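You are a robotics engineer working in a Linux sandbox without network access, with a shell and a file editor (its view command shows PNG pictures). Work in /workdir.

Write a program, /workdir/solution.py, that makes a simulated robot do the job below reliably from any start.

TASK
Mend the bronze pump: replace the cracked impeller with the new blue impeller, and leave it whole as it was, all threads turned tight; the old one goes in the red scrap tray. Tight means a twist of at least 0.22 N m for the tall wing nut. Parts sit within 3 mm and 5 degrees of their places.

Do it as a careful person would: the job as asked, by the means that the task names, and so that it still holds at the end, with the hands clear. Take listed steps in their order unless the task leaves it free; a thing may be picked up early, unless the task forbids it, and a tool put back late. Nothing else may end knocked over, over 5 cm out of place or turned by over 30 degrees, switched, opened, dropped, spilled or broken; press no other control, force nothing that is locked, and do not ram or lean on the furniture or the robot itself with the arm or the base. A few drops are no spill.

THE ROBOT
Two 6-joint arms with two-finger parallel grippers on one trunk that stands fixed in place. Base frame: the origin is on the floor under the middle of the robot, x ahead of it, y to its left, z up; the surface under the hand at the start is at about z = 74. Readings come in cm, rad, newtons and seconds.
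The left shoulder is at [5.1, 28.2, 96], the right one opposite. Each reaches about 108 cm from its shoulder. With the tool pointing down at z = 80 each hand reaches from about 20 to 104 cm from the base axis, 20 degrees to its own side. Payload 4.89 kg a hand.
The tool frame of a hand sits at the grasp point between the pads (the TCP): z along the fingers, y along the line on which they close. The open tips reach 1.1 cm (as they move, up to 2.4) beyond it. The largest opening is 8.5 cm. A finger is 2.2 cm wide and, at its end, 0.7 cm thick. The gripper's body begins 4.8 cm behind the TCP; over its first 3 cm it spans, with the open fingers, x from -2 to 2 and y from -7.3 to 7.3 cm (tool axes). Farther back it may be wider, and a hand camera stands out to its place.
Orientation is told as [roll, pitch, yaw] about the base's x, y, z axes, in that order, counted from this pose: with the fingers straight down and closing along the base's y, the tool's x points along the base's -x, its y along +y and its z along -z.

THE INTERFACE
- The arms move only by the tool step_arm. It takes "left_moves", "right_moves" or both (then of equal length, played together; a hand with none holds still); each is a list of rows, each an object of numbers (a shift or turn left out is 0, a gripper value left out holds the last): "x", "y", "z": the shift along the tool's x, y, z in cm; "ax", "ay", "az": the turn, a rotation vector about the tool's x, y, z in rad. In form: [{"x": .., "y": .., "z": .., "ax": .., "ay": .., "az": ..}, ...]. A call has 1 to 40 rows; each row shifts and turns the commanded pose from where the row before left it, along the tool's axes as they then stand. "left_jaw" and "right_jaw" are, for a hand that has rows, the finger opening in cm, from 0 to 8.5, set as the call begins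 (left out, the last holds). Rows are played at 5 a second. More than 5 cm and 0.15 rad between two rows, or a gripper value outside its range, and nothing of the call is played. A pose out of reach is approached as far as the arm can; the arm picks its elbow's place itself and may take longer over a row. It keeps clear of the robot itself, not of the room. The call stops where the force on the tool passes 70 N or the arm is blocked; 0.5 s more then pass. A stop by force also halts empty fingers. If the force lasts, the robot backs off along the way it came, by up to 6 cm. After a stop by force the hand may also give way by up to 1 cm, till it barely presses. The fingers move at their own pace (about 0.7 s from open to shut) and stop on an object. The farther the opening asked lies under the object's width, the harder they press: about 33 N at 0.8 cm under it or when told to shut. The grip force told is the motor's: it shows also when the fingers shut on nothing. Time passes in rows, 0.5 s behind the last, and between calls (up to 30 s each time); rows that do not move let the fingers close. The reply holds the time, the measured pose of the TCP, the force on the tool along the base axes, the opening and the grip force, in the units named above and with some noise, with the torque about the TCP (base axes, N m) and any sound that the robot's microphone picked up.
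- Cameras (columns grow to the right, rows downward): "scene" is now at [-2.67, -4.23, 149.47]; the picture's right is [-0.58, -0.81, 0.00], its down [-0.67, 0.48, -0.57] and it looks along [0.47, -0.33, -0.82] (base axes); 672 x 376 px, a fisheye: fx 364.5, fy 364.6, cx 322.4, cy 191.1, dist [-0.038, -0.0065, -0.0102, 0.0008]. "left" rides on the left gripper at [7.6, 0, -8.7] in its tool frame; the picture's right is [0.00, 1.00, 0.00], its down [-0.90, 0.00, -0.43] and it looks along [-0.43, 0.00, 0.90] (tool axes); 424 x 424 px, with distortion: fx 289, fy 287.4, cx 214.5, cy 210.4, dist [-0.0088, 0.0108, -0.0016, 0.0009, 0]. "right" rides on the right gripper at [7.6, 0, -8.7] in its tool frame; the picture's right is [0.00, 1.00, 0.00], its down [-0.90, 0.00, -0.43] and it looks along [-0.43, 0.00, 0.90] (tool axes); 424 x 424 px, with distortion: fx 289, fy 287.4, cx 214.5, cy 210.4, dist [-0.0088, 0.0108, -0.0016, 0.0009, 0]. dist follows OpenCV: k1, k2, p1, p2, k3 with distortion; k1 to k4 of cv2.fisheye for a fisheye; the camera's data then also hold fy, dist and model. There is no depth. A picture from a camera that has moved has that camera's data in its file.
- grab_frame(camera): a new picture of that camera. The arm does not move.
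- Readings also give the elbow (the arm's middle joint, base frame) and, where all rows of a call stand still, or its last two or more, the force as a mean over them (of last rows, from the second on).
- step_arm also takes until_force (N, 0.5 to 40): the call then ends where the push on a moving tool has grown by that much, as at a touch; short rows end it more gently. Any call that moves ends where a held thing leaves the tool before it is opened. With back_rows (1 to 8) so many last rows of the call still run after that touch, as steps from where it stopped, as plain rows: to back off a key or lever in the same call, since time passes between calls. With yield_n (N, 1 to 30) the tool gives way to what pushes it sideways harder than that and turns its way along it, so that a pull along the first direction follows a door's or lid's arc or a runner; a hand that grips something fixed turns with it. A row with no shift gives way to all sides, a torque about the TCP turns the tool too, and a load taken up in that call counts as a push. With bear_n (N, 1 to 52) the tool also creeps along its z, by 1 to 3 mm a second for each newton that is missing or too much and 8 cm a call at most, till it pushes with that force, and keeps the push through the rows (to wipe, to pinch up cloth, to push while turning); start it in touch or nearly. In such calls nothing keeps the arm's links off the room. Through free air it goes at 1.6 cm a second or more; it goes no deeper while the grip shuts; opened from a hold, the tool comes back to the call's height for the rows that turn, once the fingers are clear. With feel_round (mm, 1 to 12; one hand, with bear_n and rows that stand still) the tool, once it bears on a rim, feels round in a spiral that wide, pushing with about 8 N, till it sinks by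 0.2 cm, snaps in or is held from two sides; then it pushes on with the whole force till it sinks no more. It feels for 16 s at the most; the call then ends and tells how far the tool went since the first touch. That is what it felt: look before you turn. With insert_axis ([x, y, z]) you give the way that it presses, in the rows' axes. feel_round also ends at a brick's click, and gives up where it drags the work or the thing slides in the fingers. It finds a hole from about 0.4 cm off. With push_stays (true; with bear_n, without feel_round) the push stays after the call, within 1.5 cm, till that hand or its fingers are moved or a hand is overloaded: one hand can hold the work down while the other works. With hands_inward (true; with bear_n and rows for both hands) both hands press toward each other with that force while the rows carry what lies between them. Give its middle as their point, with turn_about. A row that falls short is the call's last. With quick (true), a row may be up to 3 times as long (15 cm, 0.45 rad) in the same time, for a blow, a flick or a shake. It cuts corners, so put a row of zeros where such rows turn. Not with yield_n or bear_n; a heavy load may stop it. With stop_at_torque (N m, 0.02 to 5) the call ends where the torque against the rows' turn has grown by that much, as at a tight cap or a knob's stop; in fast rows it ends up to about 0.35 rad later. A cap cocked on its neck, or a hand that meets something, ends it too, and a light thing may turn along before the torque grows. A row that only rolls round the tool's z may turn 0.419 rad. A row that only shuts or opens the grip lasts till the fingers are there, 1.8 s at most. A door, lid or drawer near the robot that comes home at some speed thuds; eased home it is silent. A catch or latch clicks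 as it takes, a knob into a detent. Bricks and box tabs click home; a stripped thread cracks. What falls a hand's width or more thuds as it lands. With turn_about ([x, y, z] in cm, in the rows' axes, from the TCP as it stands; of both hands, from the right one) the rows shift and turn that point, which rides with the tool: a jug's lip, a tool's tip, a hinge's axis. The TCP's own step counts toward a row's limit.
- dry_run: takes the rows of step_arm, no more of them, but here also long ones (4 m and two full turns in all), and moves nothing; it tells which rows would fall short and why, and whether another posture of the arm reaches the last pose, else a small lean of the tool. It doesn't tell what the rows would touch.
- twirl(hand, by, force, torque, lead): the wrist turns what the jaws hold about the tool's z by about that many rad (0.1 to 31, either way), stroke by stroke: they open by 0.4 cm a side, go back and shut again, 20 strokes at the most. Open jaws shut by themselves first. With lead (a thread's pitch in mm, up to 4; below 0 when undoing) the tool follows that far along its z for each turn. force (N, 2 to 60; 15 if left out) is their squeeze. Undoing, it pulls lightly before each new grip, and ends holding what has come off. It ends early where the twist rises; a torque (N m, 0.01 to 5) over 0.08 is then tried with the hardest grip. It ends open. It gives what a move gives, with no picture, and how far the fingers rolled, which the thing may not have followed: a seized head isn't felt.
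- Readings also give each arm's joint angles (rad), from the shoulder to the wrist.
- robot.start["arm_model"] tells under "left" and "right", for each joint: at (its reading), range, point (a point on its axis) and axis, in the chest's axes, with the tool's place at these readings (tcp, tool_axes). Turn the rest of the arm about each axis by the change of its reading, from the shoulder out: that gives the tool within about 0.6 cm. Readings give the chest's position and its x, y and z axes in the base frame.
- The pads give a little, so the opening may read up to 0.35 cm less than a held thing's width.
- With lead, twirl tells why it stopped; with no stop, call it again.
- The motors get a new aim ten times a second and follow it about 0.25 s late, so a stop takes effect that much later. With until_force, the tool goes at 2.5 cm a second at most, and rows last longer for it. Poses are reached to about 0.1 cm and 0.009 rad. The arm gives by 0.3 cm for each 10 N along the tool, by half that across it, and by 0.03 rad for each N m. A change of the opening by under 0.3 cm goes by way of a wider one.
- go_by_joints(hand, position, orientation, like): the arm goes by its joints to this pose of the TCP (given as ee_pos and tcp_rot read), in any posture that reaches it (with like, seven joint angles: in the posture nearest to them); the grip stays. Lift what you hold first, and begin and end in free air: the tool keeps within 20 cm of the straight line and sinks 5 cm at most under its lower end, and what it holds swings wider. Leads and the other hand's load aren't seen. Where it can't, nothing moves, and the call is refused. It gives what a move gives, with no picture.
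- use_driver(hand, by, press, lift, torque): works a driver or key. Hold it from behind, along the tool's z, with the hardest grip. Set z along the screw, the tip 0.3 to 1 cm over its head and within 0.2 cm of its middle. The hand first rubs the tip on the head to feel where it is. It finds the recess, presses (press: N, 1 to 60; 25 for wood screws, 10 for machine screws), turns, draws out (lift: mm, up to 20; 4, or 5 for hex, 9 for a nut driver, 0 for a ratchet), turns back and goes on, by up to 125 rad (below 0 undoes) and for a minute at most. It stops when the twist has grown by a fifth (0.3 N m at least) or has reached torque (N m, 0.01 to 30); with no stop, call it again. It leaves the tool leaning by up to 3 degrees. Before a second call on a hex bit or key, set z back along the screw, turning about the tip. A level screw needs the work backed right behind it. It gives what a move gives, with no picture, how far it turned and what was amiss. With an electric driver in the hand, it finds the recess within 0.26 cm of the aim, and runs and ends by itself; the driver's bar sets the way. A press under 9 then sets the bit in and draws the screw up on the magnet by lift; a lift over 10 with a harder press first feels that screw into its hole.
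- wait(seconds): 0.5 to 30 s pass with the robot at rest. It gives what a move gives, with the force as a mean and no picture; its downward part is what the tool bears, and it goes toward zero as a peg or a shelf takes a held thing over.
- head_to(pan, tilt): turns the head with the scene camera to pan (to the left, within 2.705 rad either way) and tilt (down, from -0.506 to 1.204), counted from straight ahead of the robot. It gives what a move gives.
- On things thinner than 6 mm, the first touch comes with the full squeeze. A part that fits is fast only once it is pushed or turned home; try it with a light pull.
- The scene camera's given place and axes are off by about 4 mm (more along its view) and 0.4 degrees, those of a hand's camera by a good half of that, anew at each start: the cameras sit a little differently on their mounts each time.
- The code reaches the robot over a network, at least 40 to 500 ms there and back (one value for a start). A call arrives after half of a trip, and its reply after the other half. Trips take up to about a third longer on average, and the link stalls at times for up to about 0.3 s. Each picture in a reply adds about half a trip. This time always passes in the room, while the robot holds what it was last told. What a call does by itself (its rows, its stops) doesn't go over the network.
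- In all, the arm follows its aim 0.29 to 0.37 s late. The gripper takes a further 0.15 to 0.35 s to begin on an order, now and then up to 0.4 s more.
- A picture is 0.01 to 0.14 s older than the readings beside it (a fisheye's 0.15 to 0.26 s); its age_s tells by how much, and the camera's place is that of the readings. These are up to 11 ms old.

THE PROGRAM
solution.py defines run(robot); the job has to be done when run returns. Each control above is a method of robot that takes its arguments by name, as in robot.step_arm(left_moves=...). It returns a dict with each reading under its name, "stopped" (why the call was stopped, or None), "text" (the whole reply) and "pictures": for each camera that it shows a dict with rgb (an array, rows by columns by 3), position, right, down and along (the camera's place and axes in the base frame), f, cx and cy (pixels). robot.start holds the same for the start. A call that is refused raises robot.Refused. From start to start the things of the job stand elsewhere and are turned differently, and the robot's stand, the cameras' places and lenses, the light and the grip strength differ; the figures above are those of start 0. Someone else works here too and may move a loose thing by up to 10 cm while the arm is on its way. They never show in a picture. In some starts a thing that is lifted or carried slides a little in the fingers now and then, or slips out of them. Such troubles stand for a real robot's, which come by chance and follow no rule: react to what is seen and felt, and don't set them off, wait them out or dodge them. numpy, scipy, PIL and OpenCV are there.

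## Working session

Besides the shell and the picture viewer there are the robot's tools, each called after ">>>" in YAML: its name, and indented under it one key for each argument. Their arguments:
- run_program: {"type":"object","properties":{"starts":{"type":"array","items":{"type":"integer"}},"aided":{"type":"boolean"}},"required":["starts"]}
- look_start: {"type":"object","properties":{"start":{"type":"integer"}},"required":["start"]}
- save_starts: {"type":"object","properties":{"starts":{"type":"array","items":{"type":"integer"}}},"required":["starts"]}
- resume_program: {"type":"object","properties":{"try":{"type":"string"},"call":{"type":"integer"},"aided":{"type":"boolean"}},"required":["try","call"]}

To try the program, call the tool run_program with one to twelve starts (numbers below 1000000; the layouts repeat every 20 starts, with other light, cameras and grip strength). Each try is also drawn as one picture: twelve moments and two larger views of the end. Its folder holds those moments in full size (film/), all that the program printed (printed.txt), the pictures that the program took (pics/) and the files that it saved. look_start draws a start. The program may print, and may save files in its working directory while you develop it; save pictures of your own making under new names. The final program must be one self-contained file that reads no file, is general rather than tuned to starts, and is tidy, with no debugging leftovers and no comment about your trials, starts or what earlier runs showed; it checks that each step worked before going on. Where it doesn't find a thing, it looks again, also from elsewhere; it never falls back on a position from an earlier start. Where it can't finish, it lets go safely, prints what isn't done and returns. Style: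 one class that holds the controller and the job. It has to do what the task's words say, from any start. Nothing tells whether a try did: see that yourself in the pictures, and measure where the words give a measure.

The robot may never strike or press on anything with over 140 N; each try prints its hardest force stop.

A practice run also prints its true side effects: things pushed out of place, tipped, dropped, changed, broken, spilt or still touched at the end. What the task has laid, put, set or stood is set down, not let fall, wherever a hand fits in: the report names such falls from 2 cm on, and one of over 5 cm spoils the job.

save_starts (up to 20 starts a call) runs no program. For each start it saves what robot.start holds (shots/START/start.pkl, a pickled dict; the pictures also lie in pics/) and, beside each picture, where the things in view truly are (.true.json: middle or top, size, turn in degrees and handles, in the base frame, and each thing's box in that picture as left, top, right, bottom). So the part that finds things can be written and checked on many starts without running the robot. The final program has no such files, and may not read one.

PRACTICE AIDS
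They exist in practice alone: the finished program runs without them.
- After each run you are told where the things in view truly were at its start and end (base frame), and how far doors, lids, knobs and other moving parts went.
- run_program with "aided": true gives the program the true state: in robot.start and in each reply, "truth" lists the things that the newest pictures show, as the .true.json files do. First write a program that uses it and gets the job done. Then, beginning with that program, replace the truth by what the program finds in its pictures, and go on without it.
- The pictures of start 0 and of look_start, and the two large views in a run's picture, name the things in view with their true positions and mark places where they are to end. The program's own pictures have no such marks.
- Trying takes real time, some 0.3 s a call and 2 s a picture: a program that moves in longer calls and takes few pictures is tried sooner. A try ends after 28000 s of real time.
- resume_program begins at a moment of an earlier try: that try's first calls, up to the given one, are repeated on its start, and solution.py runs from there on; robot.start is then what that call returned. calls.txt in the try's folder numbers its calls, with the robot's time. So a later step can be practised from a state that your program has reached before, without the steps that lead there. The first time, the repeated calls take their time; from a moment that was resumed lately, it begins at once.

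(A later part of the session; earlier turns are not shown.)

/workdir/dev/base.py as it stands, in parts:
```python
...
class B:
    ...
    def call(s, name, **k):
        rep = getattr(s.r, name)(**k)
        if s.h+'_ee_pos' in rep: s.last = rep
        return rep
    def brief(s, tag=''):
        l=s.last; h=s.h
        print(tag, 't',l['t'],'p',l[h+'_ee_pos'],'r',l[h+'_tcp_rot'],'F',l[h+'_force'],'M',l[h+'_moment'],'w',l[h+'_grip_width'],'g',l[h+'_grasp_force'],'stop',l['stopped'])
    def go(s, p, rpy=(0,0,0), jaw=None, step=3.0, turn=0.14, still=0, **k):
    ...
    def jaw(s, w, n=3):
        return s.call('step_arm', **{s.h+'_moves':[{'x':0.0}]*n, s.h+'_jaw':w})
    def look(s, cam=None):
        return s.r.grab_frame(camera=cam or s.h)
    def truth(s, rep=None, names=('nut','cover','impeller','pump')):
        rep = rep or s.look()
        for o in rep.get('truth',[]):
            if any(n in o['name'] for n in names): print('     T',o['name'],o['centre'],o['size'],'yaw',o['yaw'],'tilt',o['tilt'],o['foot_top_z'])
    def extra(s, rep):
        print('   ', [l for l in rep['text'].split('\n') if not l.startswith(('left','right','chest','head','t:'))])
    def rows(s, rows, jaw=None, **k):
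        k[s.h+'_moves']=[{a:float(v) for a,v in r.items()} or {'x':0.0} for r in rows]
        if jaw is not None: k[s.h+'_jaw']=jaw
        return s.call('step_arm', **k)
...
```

View /workdir/pics/m1.png

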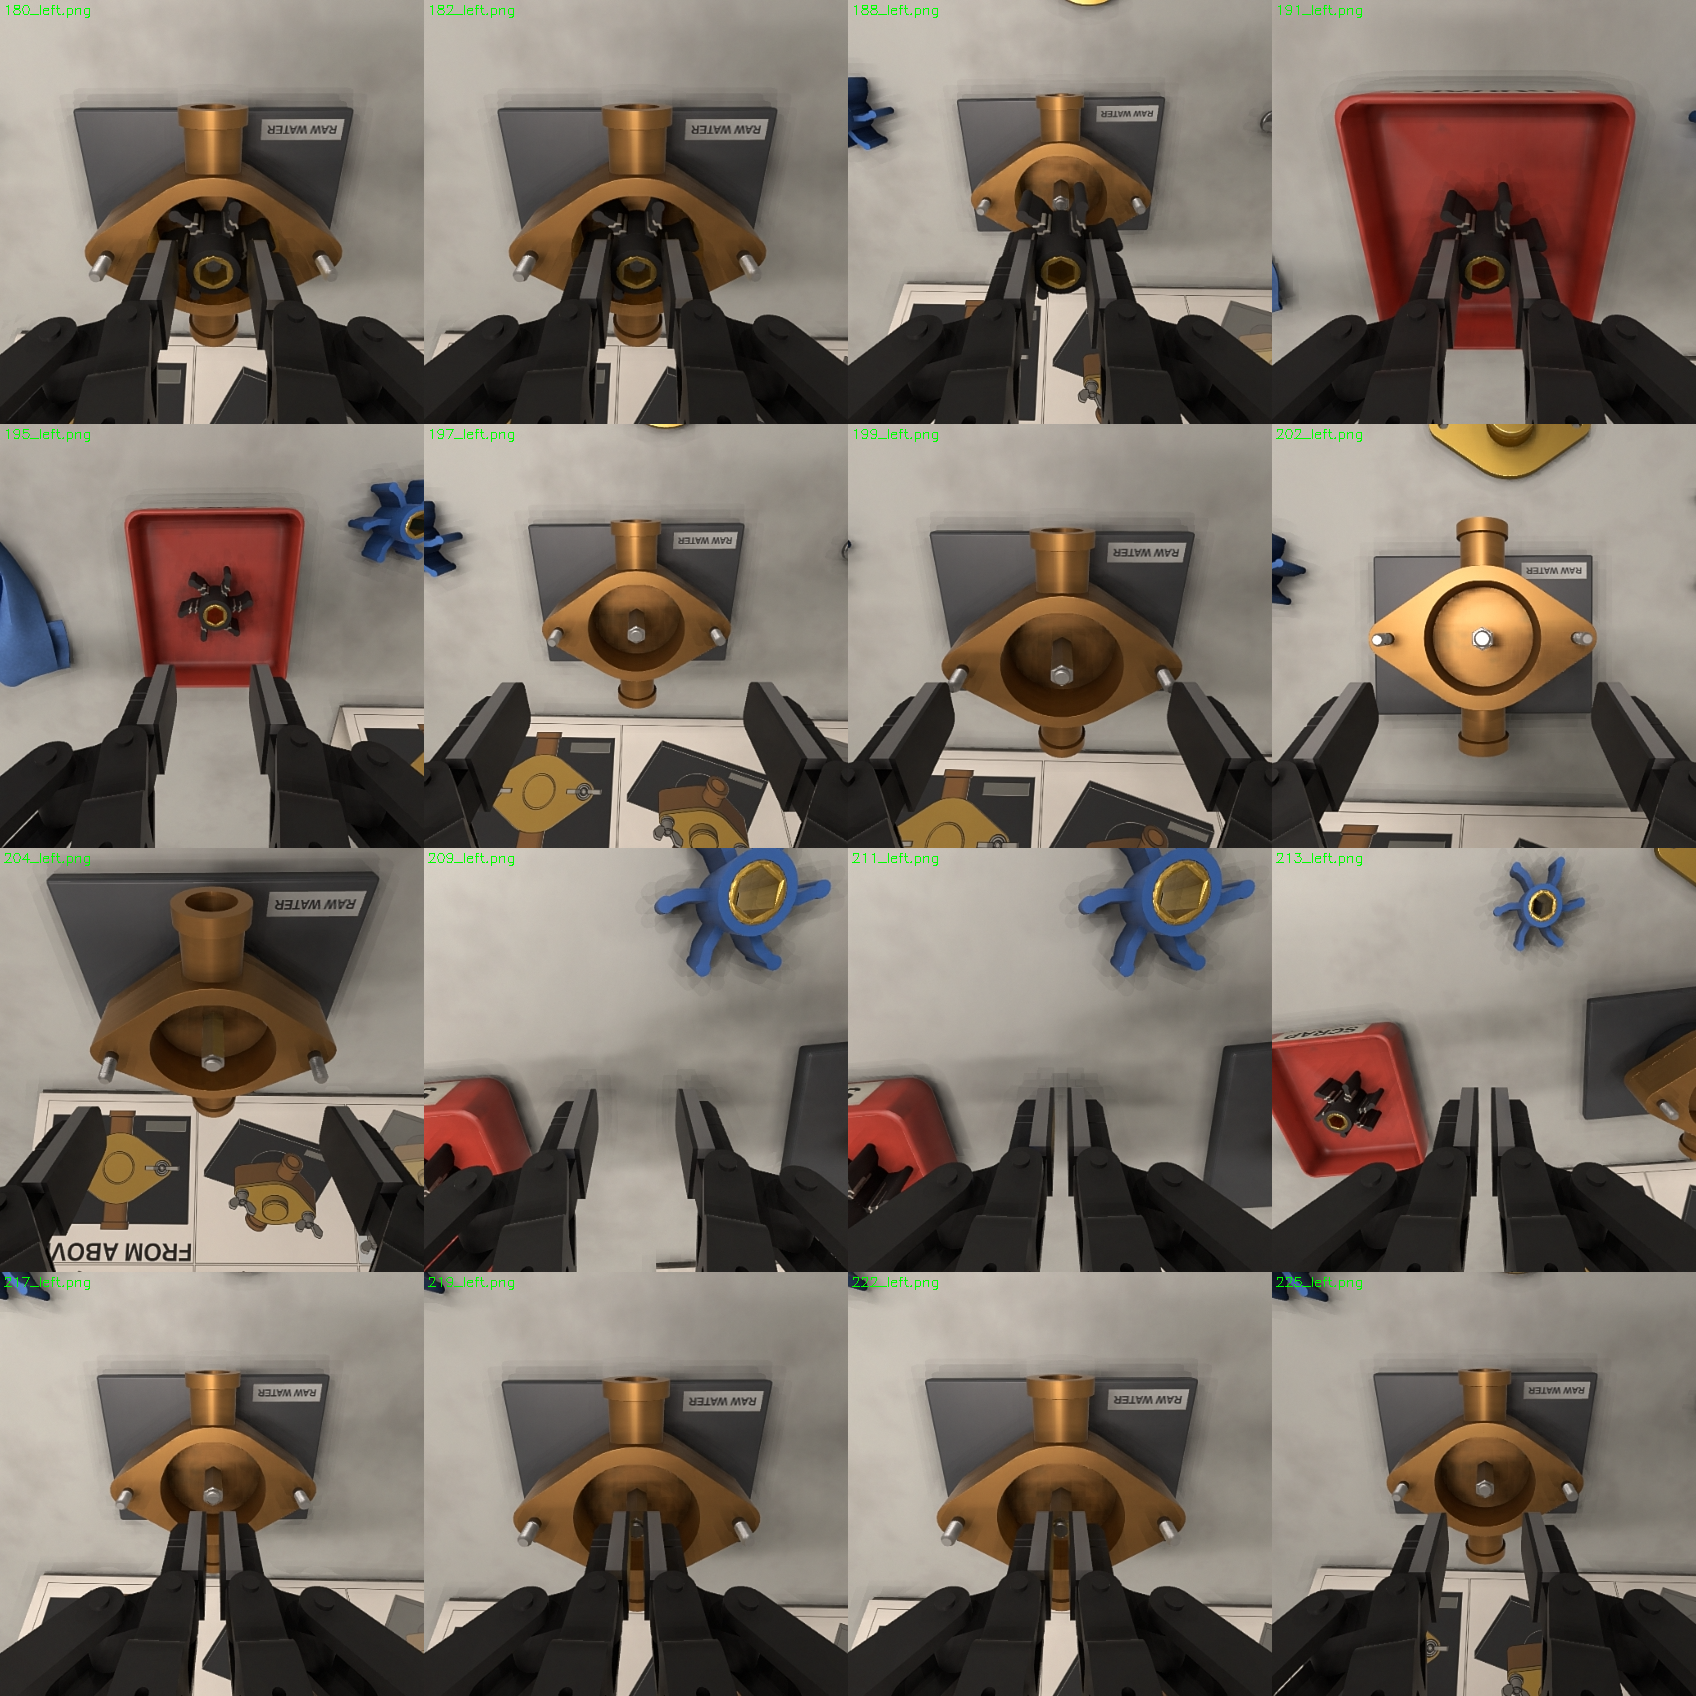

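```bash
cd /workdir; cat > dev/e8.py <<'EOF'
def run(robot):
    b = B(robot)
    b.call('wait',seconds=0.5)
    b.rows([{'z':0.13}]); b.brief()
    for i in range(12):
        b.rows([{}]*3+[{'az':-np.pi/8}]*8, jaw=4.8)
        rep=b.rows([{}]*4+[{'az':np.pi/8,'z':0.125/16}]*8, jaw=2.7, stop_at_torque=0.12); b.brief('fwd %d'%i)
        if rep['stopped']: break
    b.extra(rep); b.truth(names=['nut'])
    b.call('wait',seconds=1); b.brief('w'); print([l for l in b.last['text'].split('\n') if 'mean' in l])
    for i in range(22):
        rep=b.rows([{'az':0.03}]+[{}]*3); b.brief('step'); 
        if 'sound' in rep['text'] or 'crack' in rep['text']: b.extra(rep)
    b.truth(names=['nut'])
    b.jaw(4.8); b.truth(names=['nut'])
EOF
cat dev/base.py dev/e8.py > solution.py
```

```text
(no output)
```

>>> resume_program:
  try: "009_start0"
  call: 245
  aided: true

```text
start 0: the program ran to its end; ended at 829 s after 53 calls; force stops 0; side effects: none; picture: runs/010_start0/film.png
truly, at the start (base frame, cm): blue impeller middle [57.2, -11.4, 75.8], turned 144.0 degrees; brass cover middle [61.7, 4.0, 81.5], turned -90.0 degrees; tall wing nut middle [61.7, 8.6, 82.5], turned -90.0 degrees; tall wing nut middle [61.7, -0.6, 82.5], turned -90.0 degrees; red scrap tray top [62.7, -23.5, 74.4], turned -90.0 degrees; blue towel middle [62.7, -42.8, 75.5], its own corners [[64.5, -36.0, 74.2], [67.7, -43.8, 74.1], [61.1, -51.6, 74.1], [50.4, -45.2, 74.1]], 27% lying open; leaflet middle [83.6, 9.0, 87.3], turned -92.0 degrees; bronze pump body middle [61.7, 4.0, 78.0], turned -90.0 degrees; red scrap tray middle [62.7, -23.5, 75.6], turned -90.0 degrees; red wiper middle [69.0, -65.8, 75.5], its own corners [[63.2, -56.5, 74.1], [63.8, -65.7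, 74.1], [75.8, -70.0, 74.1], [70.8, -59.1, 74.3]], 27% lying open
truly, at the end (base frame, cm): brass cover middle [61.7, 4.0, 81.5], turned -90.0 degrees; tall wing nut middle [61.7, 8.6, 82.5], turned -28.0 degrees; tall wing nut middle [52.0, 20.0, 75.4], turned -88.0 degrees; cracked impeller middle [62.7, -23.5, 76.2], turned -90.0 degrees; red scrap tray top [62.7, -23.5, 74.4], turned -90.0 degrees; bronze pump body middle [61.7, 4.0, 78.0], turned -90.0 degrees; leaflet middle [83.6, 9.0, 87.3], turned -92.0 degrees; blue towel middle [62.7, -42.8, 75.5], its own corners [[64.5, -36.0, 74.2], [67.7, -43.8, 74.1], [61.1, -51.6, 74.1], [50.4, -45.2, 74.1]], 27% lying open; red scrap tray middle [62.7, -23.5, 75.6], turned -90.0 degrees; red wiper middle [69.0, -65.8, 75.5], its own corners [[63.2, -56.5, 74.1], [63.8, -65.7, 74.1], [75.8, -70.0, 74.1], [70.8, -59.1, 74.3]], 27% lying open
] M [0.0, 0.02, 0.15] w 3.56 g 32.4 stop None
step t 793.8 p [61.72, 8.58, 84.74] r [0.005, -0.002, 1.243] F [0.3, 2.1, -0.5] M [0.04, -0.03, 0.18] w 3.56 g 32.6 stop None
step t 795.8 p [61.72, 8.58, 84.74] r [0.005, -0.002, 1.211] F [-0.7, -0.7, 1.2] M [0.0, -0.05, 0.21] w 3.56 g 31.6 stop None
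step t 797.7 p [61.72, 8.58, 84.74] r [0.005, -0.001, 1.184] F [-0.8, 0.0, -0.4] M [0.01, -0.04, 0.21] w 3.56 g 32.0 stop None
step t 799.6 p [61.72, 8.57, 84.74] r [0.003, -0.002, 1.153] F [1.0, 3.0, 0.6] M [0.0, 0.0, 0.25] w 3.56 g 32.3 stop None
step t 801.5 p [61.7, 8.55, 84.74] r [0.003, 0.002, 1.124] F [-1.1, -0.7, 0.2] M [-0.06, -0.02, 0.19] w 3.56 g 32.9 stop None
step t 803.5 p [61.71, 8.56, 84.74] r [0.004, 0.002, 1.094] F [1.2, -0.6, -0.8] M [-0.01, -0.11, 0.2] w 3.56 g 32.1 stop None
step t 805.4 p [61.71, 8.56, 84.74] r [0.003, 0.002, 1.065] F [1.2, -1.0, -0.4] M [0.06, 0.21, 0.2] w 3.56 g 32.5 stop None
step t 807.5 p [61.71, 8.57, 84.75] r [0.004, 0.002, 1.033] F [-0.7, 1.1, 1.2] M [-0.1, -0.12, 0.26] w 3.56 g 32.1 stop None
step t 809.4 p [61.71, 8.57, 84.75] r [0.003, 0.002, 1.004] F [-0.9, 0.1, 1.4] M [-0.04, -0.01, 0.25] w 3.6 g 32.0 stop None
step t 811.3 p [61.71, 8.57, 84.75] r [0.003, 0.002, 0.972] F [0.5, -0.4, -0.4] M [-0.06, -0.1, 0.2] w 3.6 g 31.6 stop None
step t 813.3 p [61.7, 8.51, 84.76] r [0.003, 0.0, 0.946] F [1.1, 2.4, -0.3] M [0.03, -0.02, 0.18] w 3.56 g 31.6 stop None
step t 815.3 p [61.69, 8.5, 84.76] r [0.004, 0.0, 0.916] F [0.8, -0.8, 0.1] M [-0.06, -0.11, 0.13] w 3.56 g 31.9 stop None
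step t 817.2 p [61.7, 8.51, 84.75] r [0.004, 0.0, 0.883] F [0.0, 0.8, 1.5] M [0.05, 0.12, 0.17] w 3.56 g 31.3 stop None
step t 819.2 p [61.69, 8.51, 84.75] r [0.005, 0.0, 0.85] F [-0.6, -0.8, -0.1] M [0.02, 0.09, 0.14] w 3.56 g 31.7 stop None
step t 821.2 p [61.69, 8.51, 84.75] r [0.005, 0.0, 0.82] F [-0.3, -0.1, -0.3] M [-0.03, -0.05, 0.09] w 3.56 g 31.0 stop None
step t 823.1 p [61.69, 8.51, 84.75] r [0.005, 0.0, 0.787] F [-0.5, -0.5, 0.1] M [0.0, -0.07, 0.08] w 3.56 g 30.2 stop None
step t 825.1 p [61.69, 8.51, 84.75] r [0.005, 0.0, 0.761] F [2.4, -0.5, -0.1] M [-0.03, -0.01, 0.02] w 3.56 g 30.0 stop None
     T tall wing nut [61.7, 8.6, 82.5] [3.6, 1.6, 2.9] yaw -28.0 tilt 0 [81.1, 84.0]
     T tall wing nut [52.0, 20.0, 75.4] [3.6, 1.6, 2.9] yaw -88.0 tilt 0 [74.0, 76.9]
     T tall wing nut [61.7, 8.6, 82.5] [3.6, 1.6, 2.9] yaw -28.0 tilt 0 [81.1, 84.0]
     T tall wing nut [52.0, 20.0, 75.4] [3.6, 1.6, 2.9] yaw -88.0 tilt 0 [74.0, 76.9]
```

```bash
cd /workdir; head -22 runs/010_start0/printed.txt | cut -c1-250
```

```text
 t 683.1 p [61.74, 8.61, 85.54] r [0.0, 0.004, -1.571] F [-3.3, 1.1, 0.1] M [0.03, -0.01, 0.01] w 3.58 g 32.3 stop None
fwd 0 t 691.1 p [61.7, 8.64, 85.5] r [0.0, 0.002, -1.568] F [-3.1, 1.6, 0.7] M [-0.08, -0.01, 0.02] w 3.56 g 32.2 stop None
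fwd 1 t 698.9 p [61.72, 8.62, 85.44] r [0.0, 0.0, -1.567] F [-3.3, 1.7, -0.8] M [0.07, -0.17, 0.03] w 3.56 g 32.2 stop None
fwd 2 t 706.7 p [61.72, 8.64, 85.41] r [0.0, 0.002, -1.567] F [-3.3, 1.9, 3.0] M [0.09, -0.18, 0.02] w 3.54 g 32.4 stop None
fwd 3 t 714.9 p [61.73, 8.61, 85.29] r [0.0, 0.003, -1.566] F [-2.9, 0.8, 2.6] M [0.02, -0.02, 0.05] w 3.57 g 32.7 stop None
fwd 4 t 723.0 p [61.74, 8.66, 85.18] r [0.0, 0.004, -1.567] F [-1.9, 2.0, 0.7] M [0.01, -0.03, 0.01] w 3.55 g 32.1 stop None
fwd 5 t 730.7 p [61.73, 8.66, 85.15] r [-0.002, 0.002, -1.573] F [-1.3, 4.0, 0.4] M [0.0, -0.15, 0.03] w 3.55 g 32.1 stop None
fwd 6 t 739.0 p [61.73, 8.67, 85.05] r [0.0, 0.0, -1.571] F [-3.6, 2.6, 2.2] M [0.13, -0.06, 0.04] w 3.54 g 32.4 stop None
fwd 7 t 747.4 p [61.74, 8.63, 84.96] r [0.0, 0.0, -1.569] F [-3.4, 1.6, -0.6] M [0.06, -0.21, 0.01] w 3.53 g 31.8 stop None
fwd 8 t 755.3 p [61.73, 8.62, 84.82] r [0.0, 0.0, -1.562] F [-4.0, 1.7, 0.2] M [0.08, -0.2, 0.01] w 3.55 g 32.6 stop None
fwd 9 t 763.9 p [61.75, 8.6, 84.84] r [0.0, 0.0, -1.574] F [-4.0, 1.8, 0.2] M [0.05, -0.13, 0.0] w 3.55 g 32.5 stop None
fwd 10 t 772.4 p [61.74, 8.61, 84.79] r [0.0, 0.002, -1.566] F [-4.5, 2.0, 1.7] M [0.01, -0.03, 0.08] w 3.56 g 32.7 stop None
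fwd 11 t 779.4 p [61.73, 8.58, 84.74] r [0.005, 0.0, 1.34] F [-0.2, 2.1, 0.6] M [0.03, 0.04, -0.08] w 3.56 g 32.6 stop stopped in row 7 (left hand): the torque grew by the amount asked; the commanded pose is now the measured one
    ['stopped in row 7 (left hand): the torque grew by the amount asked; the commanded pose is now the measured one']
     T tall wing nut [61.7, 8.6, 82.5] [3.6, 1.6, 2.9] yaw -9.0 tilt 0 [81.1, 84.0]
     T tall wing nut [52.0, 20.0, 75.4] [3.6, 1.6, 2.9] yaw -88.0 tilt 0 [74.0, 76.9]
w t 782.1 p [61.73, 8.58, 84.74] r [0.006, 0.0, 1.419] F [0.2, 2.7, 0.7] M [0.0, 0.0, -0.02] w 3.56 g 32.1 stop None
['left_mean force: [0.93, 2.53, 0.24]', 'right_mean force: [-0.05, -0.03, -0.18]']
step t 784.0 p [61.73, 8.58, 84.74] r [0.005, 0.0, 1.393] F [-0.6, 0.2, 0.2] M [-0.01, -0.02, 0.08] w 3.56 g 32.0 stop None
step t 786.0 p [61.73, 8.58, 84.74] r [0.005, 0.0, 1.36] F [-0.2, -1.0, 0.1] M [-0.01, -0.02, 0.12] w 3.56 g 32.3 stop None
step t 787.9 p [61.73, 8.58, 84.74] r [0.005, 0.0, 1.331] F [-1.0, -0.2, -0.7] M [0.01, -0.01, 0.12] w 3.56 g 32.3 stop None
step t 789.9 p [61.73, 8.58, 84.73] r [0.005, 0.0, 1.298] F [-0.4, 0.2, 0.3] M [-0.03, -0.01, 0.13] w 3.56 g 32.3 stop None
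```

```bash
cd /workdir; cat > dev/e9.py <<'EOF'
def run(robot):
    b = B(robot)
    def imp(rep):
        for o in rep['truth']:
            if o['name']=='blue impeller': return o
    o=imp(robot.start); pump=[t for t in robot.start['truth'] if t['name']=='bronze pump body'][0]['centre']
    p=np.array(b.last['right_ee_pos']); b.h='right'; b.go([50,-50,105],step=5); b.h='left'
    for k in range(3):
        x,y,_=o['centre']
        b.go([x,y,88],jaw=3.6,step=4); o=imp(b.look()) or o; print('at88',o['centre'])
        x,y,_=o['centre']
        b.go([x,y,78.9]); o2=imp(b.last) or o; print('at79',o2['centre'])
        if np.hypot(o2['centre'][0]-x,o2['centre'][1]-y)<0.3: break
        o=o2; b.go([x,y,88])
    b.jaw(0.5,5); b.brief('grip')
    def rel(tag):
        o=imp(b.last); l=b.last
        print(tag,l['t'],'w',l['left_grip_width'],l['left_grasp_force'], o and (np.round(np.array(o['centre'])-l['left_ee_pos'],2).tolist(),o['centre'],o['yaw'],o['tilt']), l['stopped'], [s for s in l['text'].split('\n') if not s.startswith(('left','right','chest','head','t:','stopped'))])
    rel('held')
    b.go([x,y,82],step=1); rel('up')
    b.go([x,y,88],step=2); rel('up')
    for q in ([45,15,88],[45,25,88],[45,25,82],[45,5,82],[45,25,88],[45,5,88]):
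        b.go(q,step=2); rel('mv')
    b.look()
    b.go([45,5,80]); b.go([45,5,78],step=0.15,until_force=3); rel('down'); b.jaw(3.6)
    b.go([45,5,85])
EOF
cat dev/base.py dev/e9.py > solution.py
```

```text
(no output)
```

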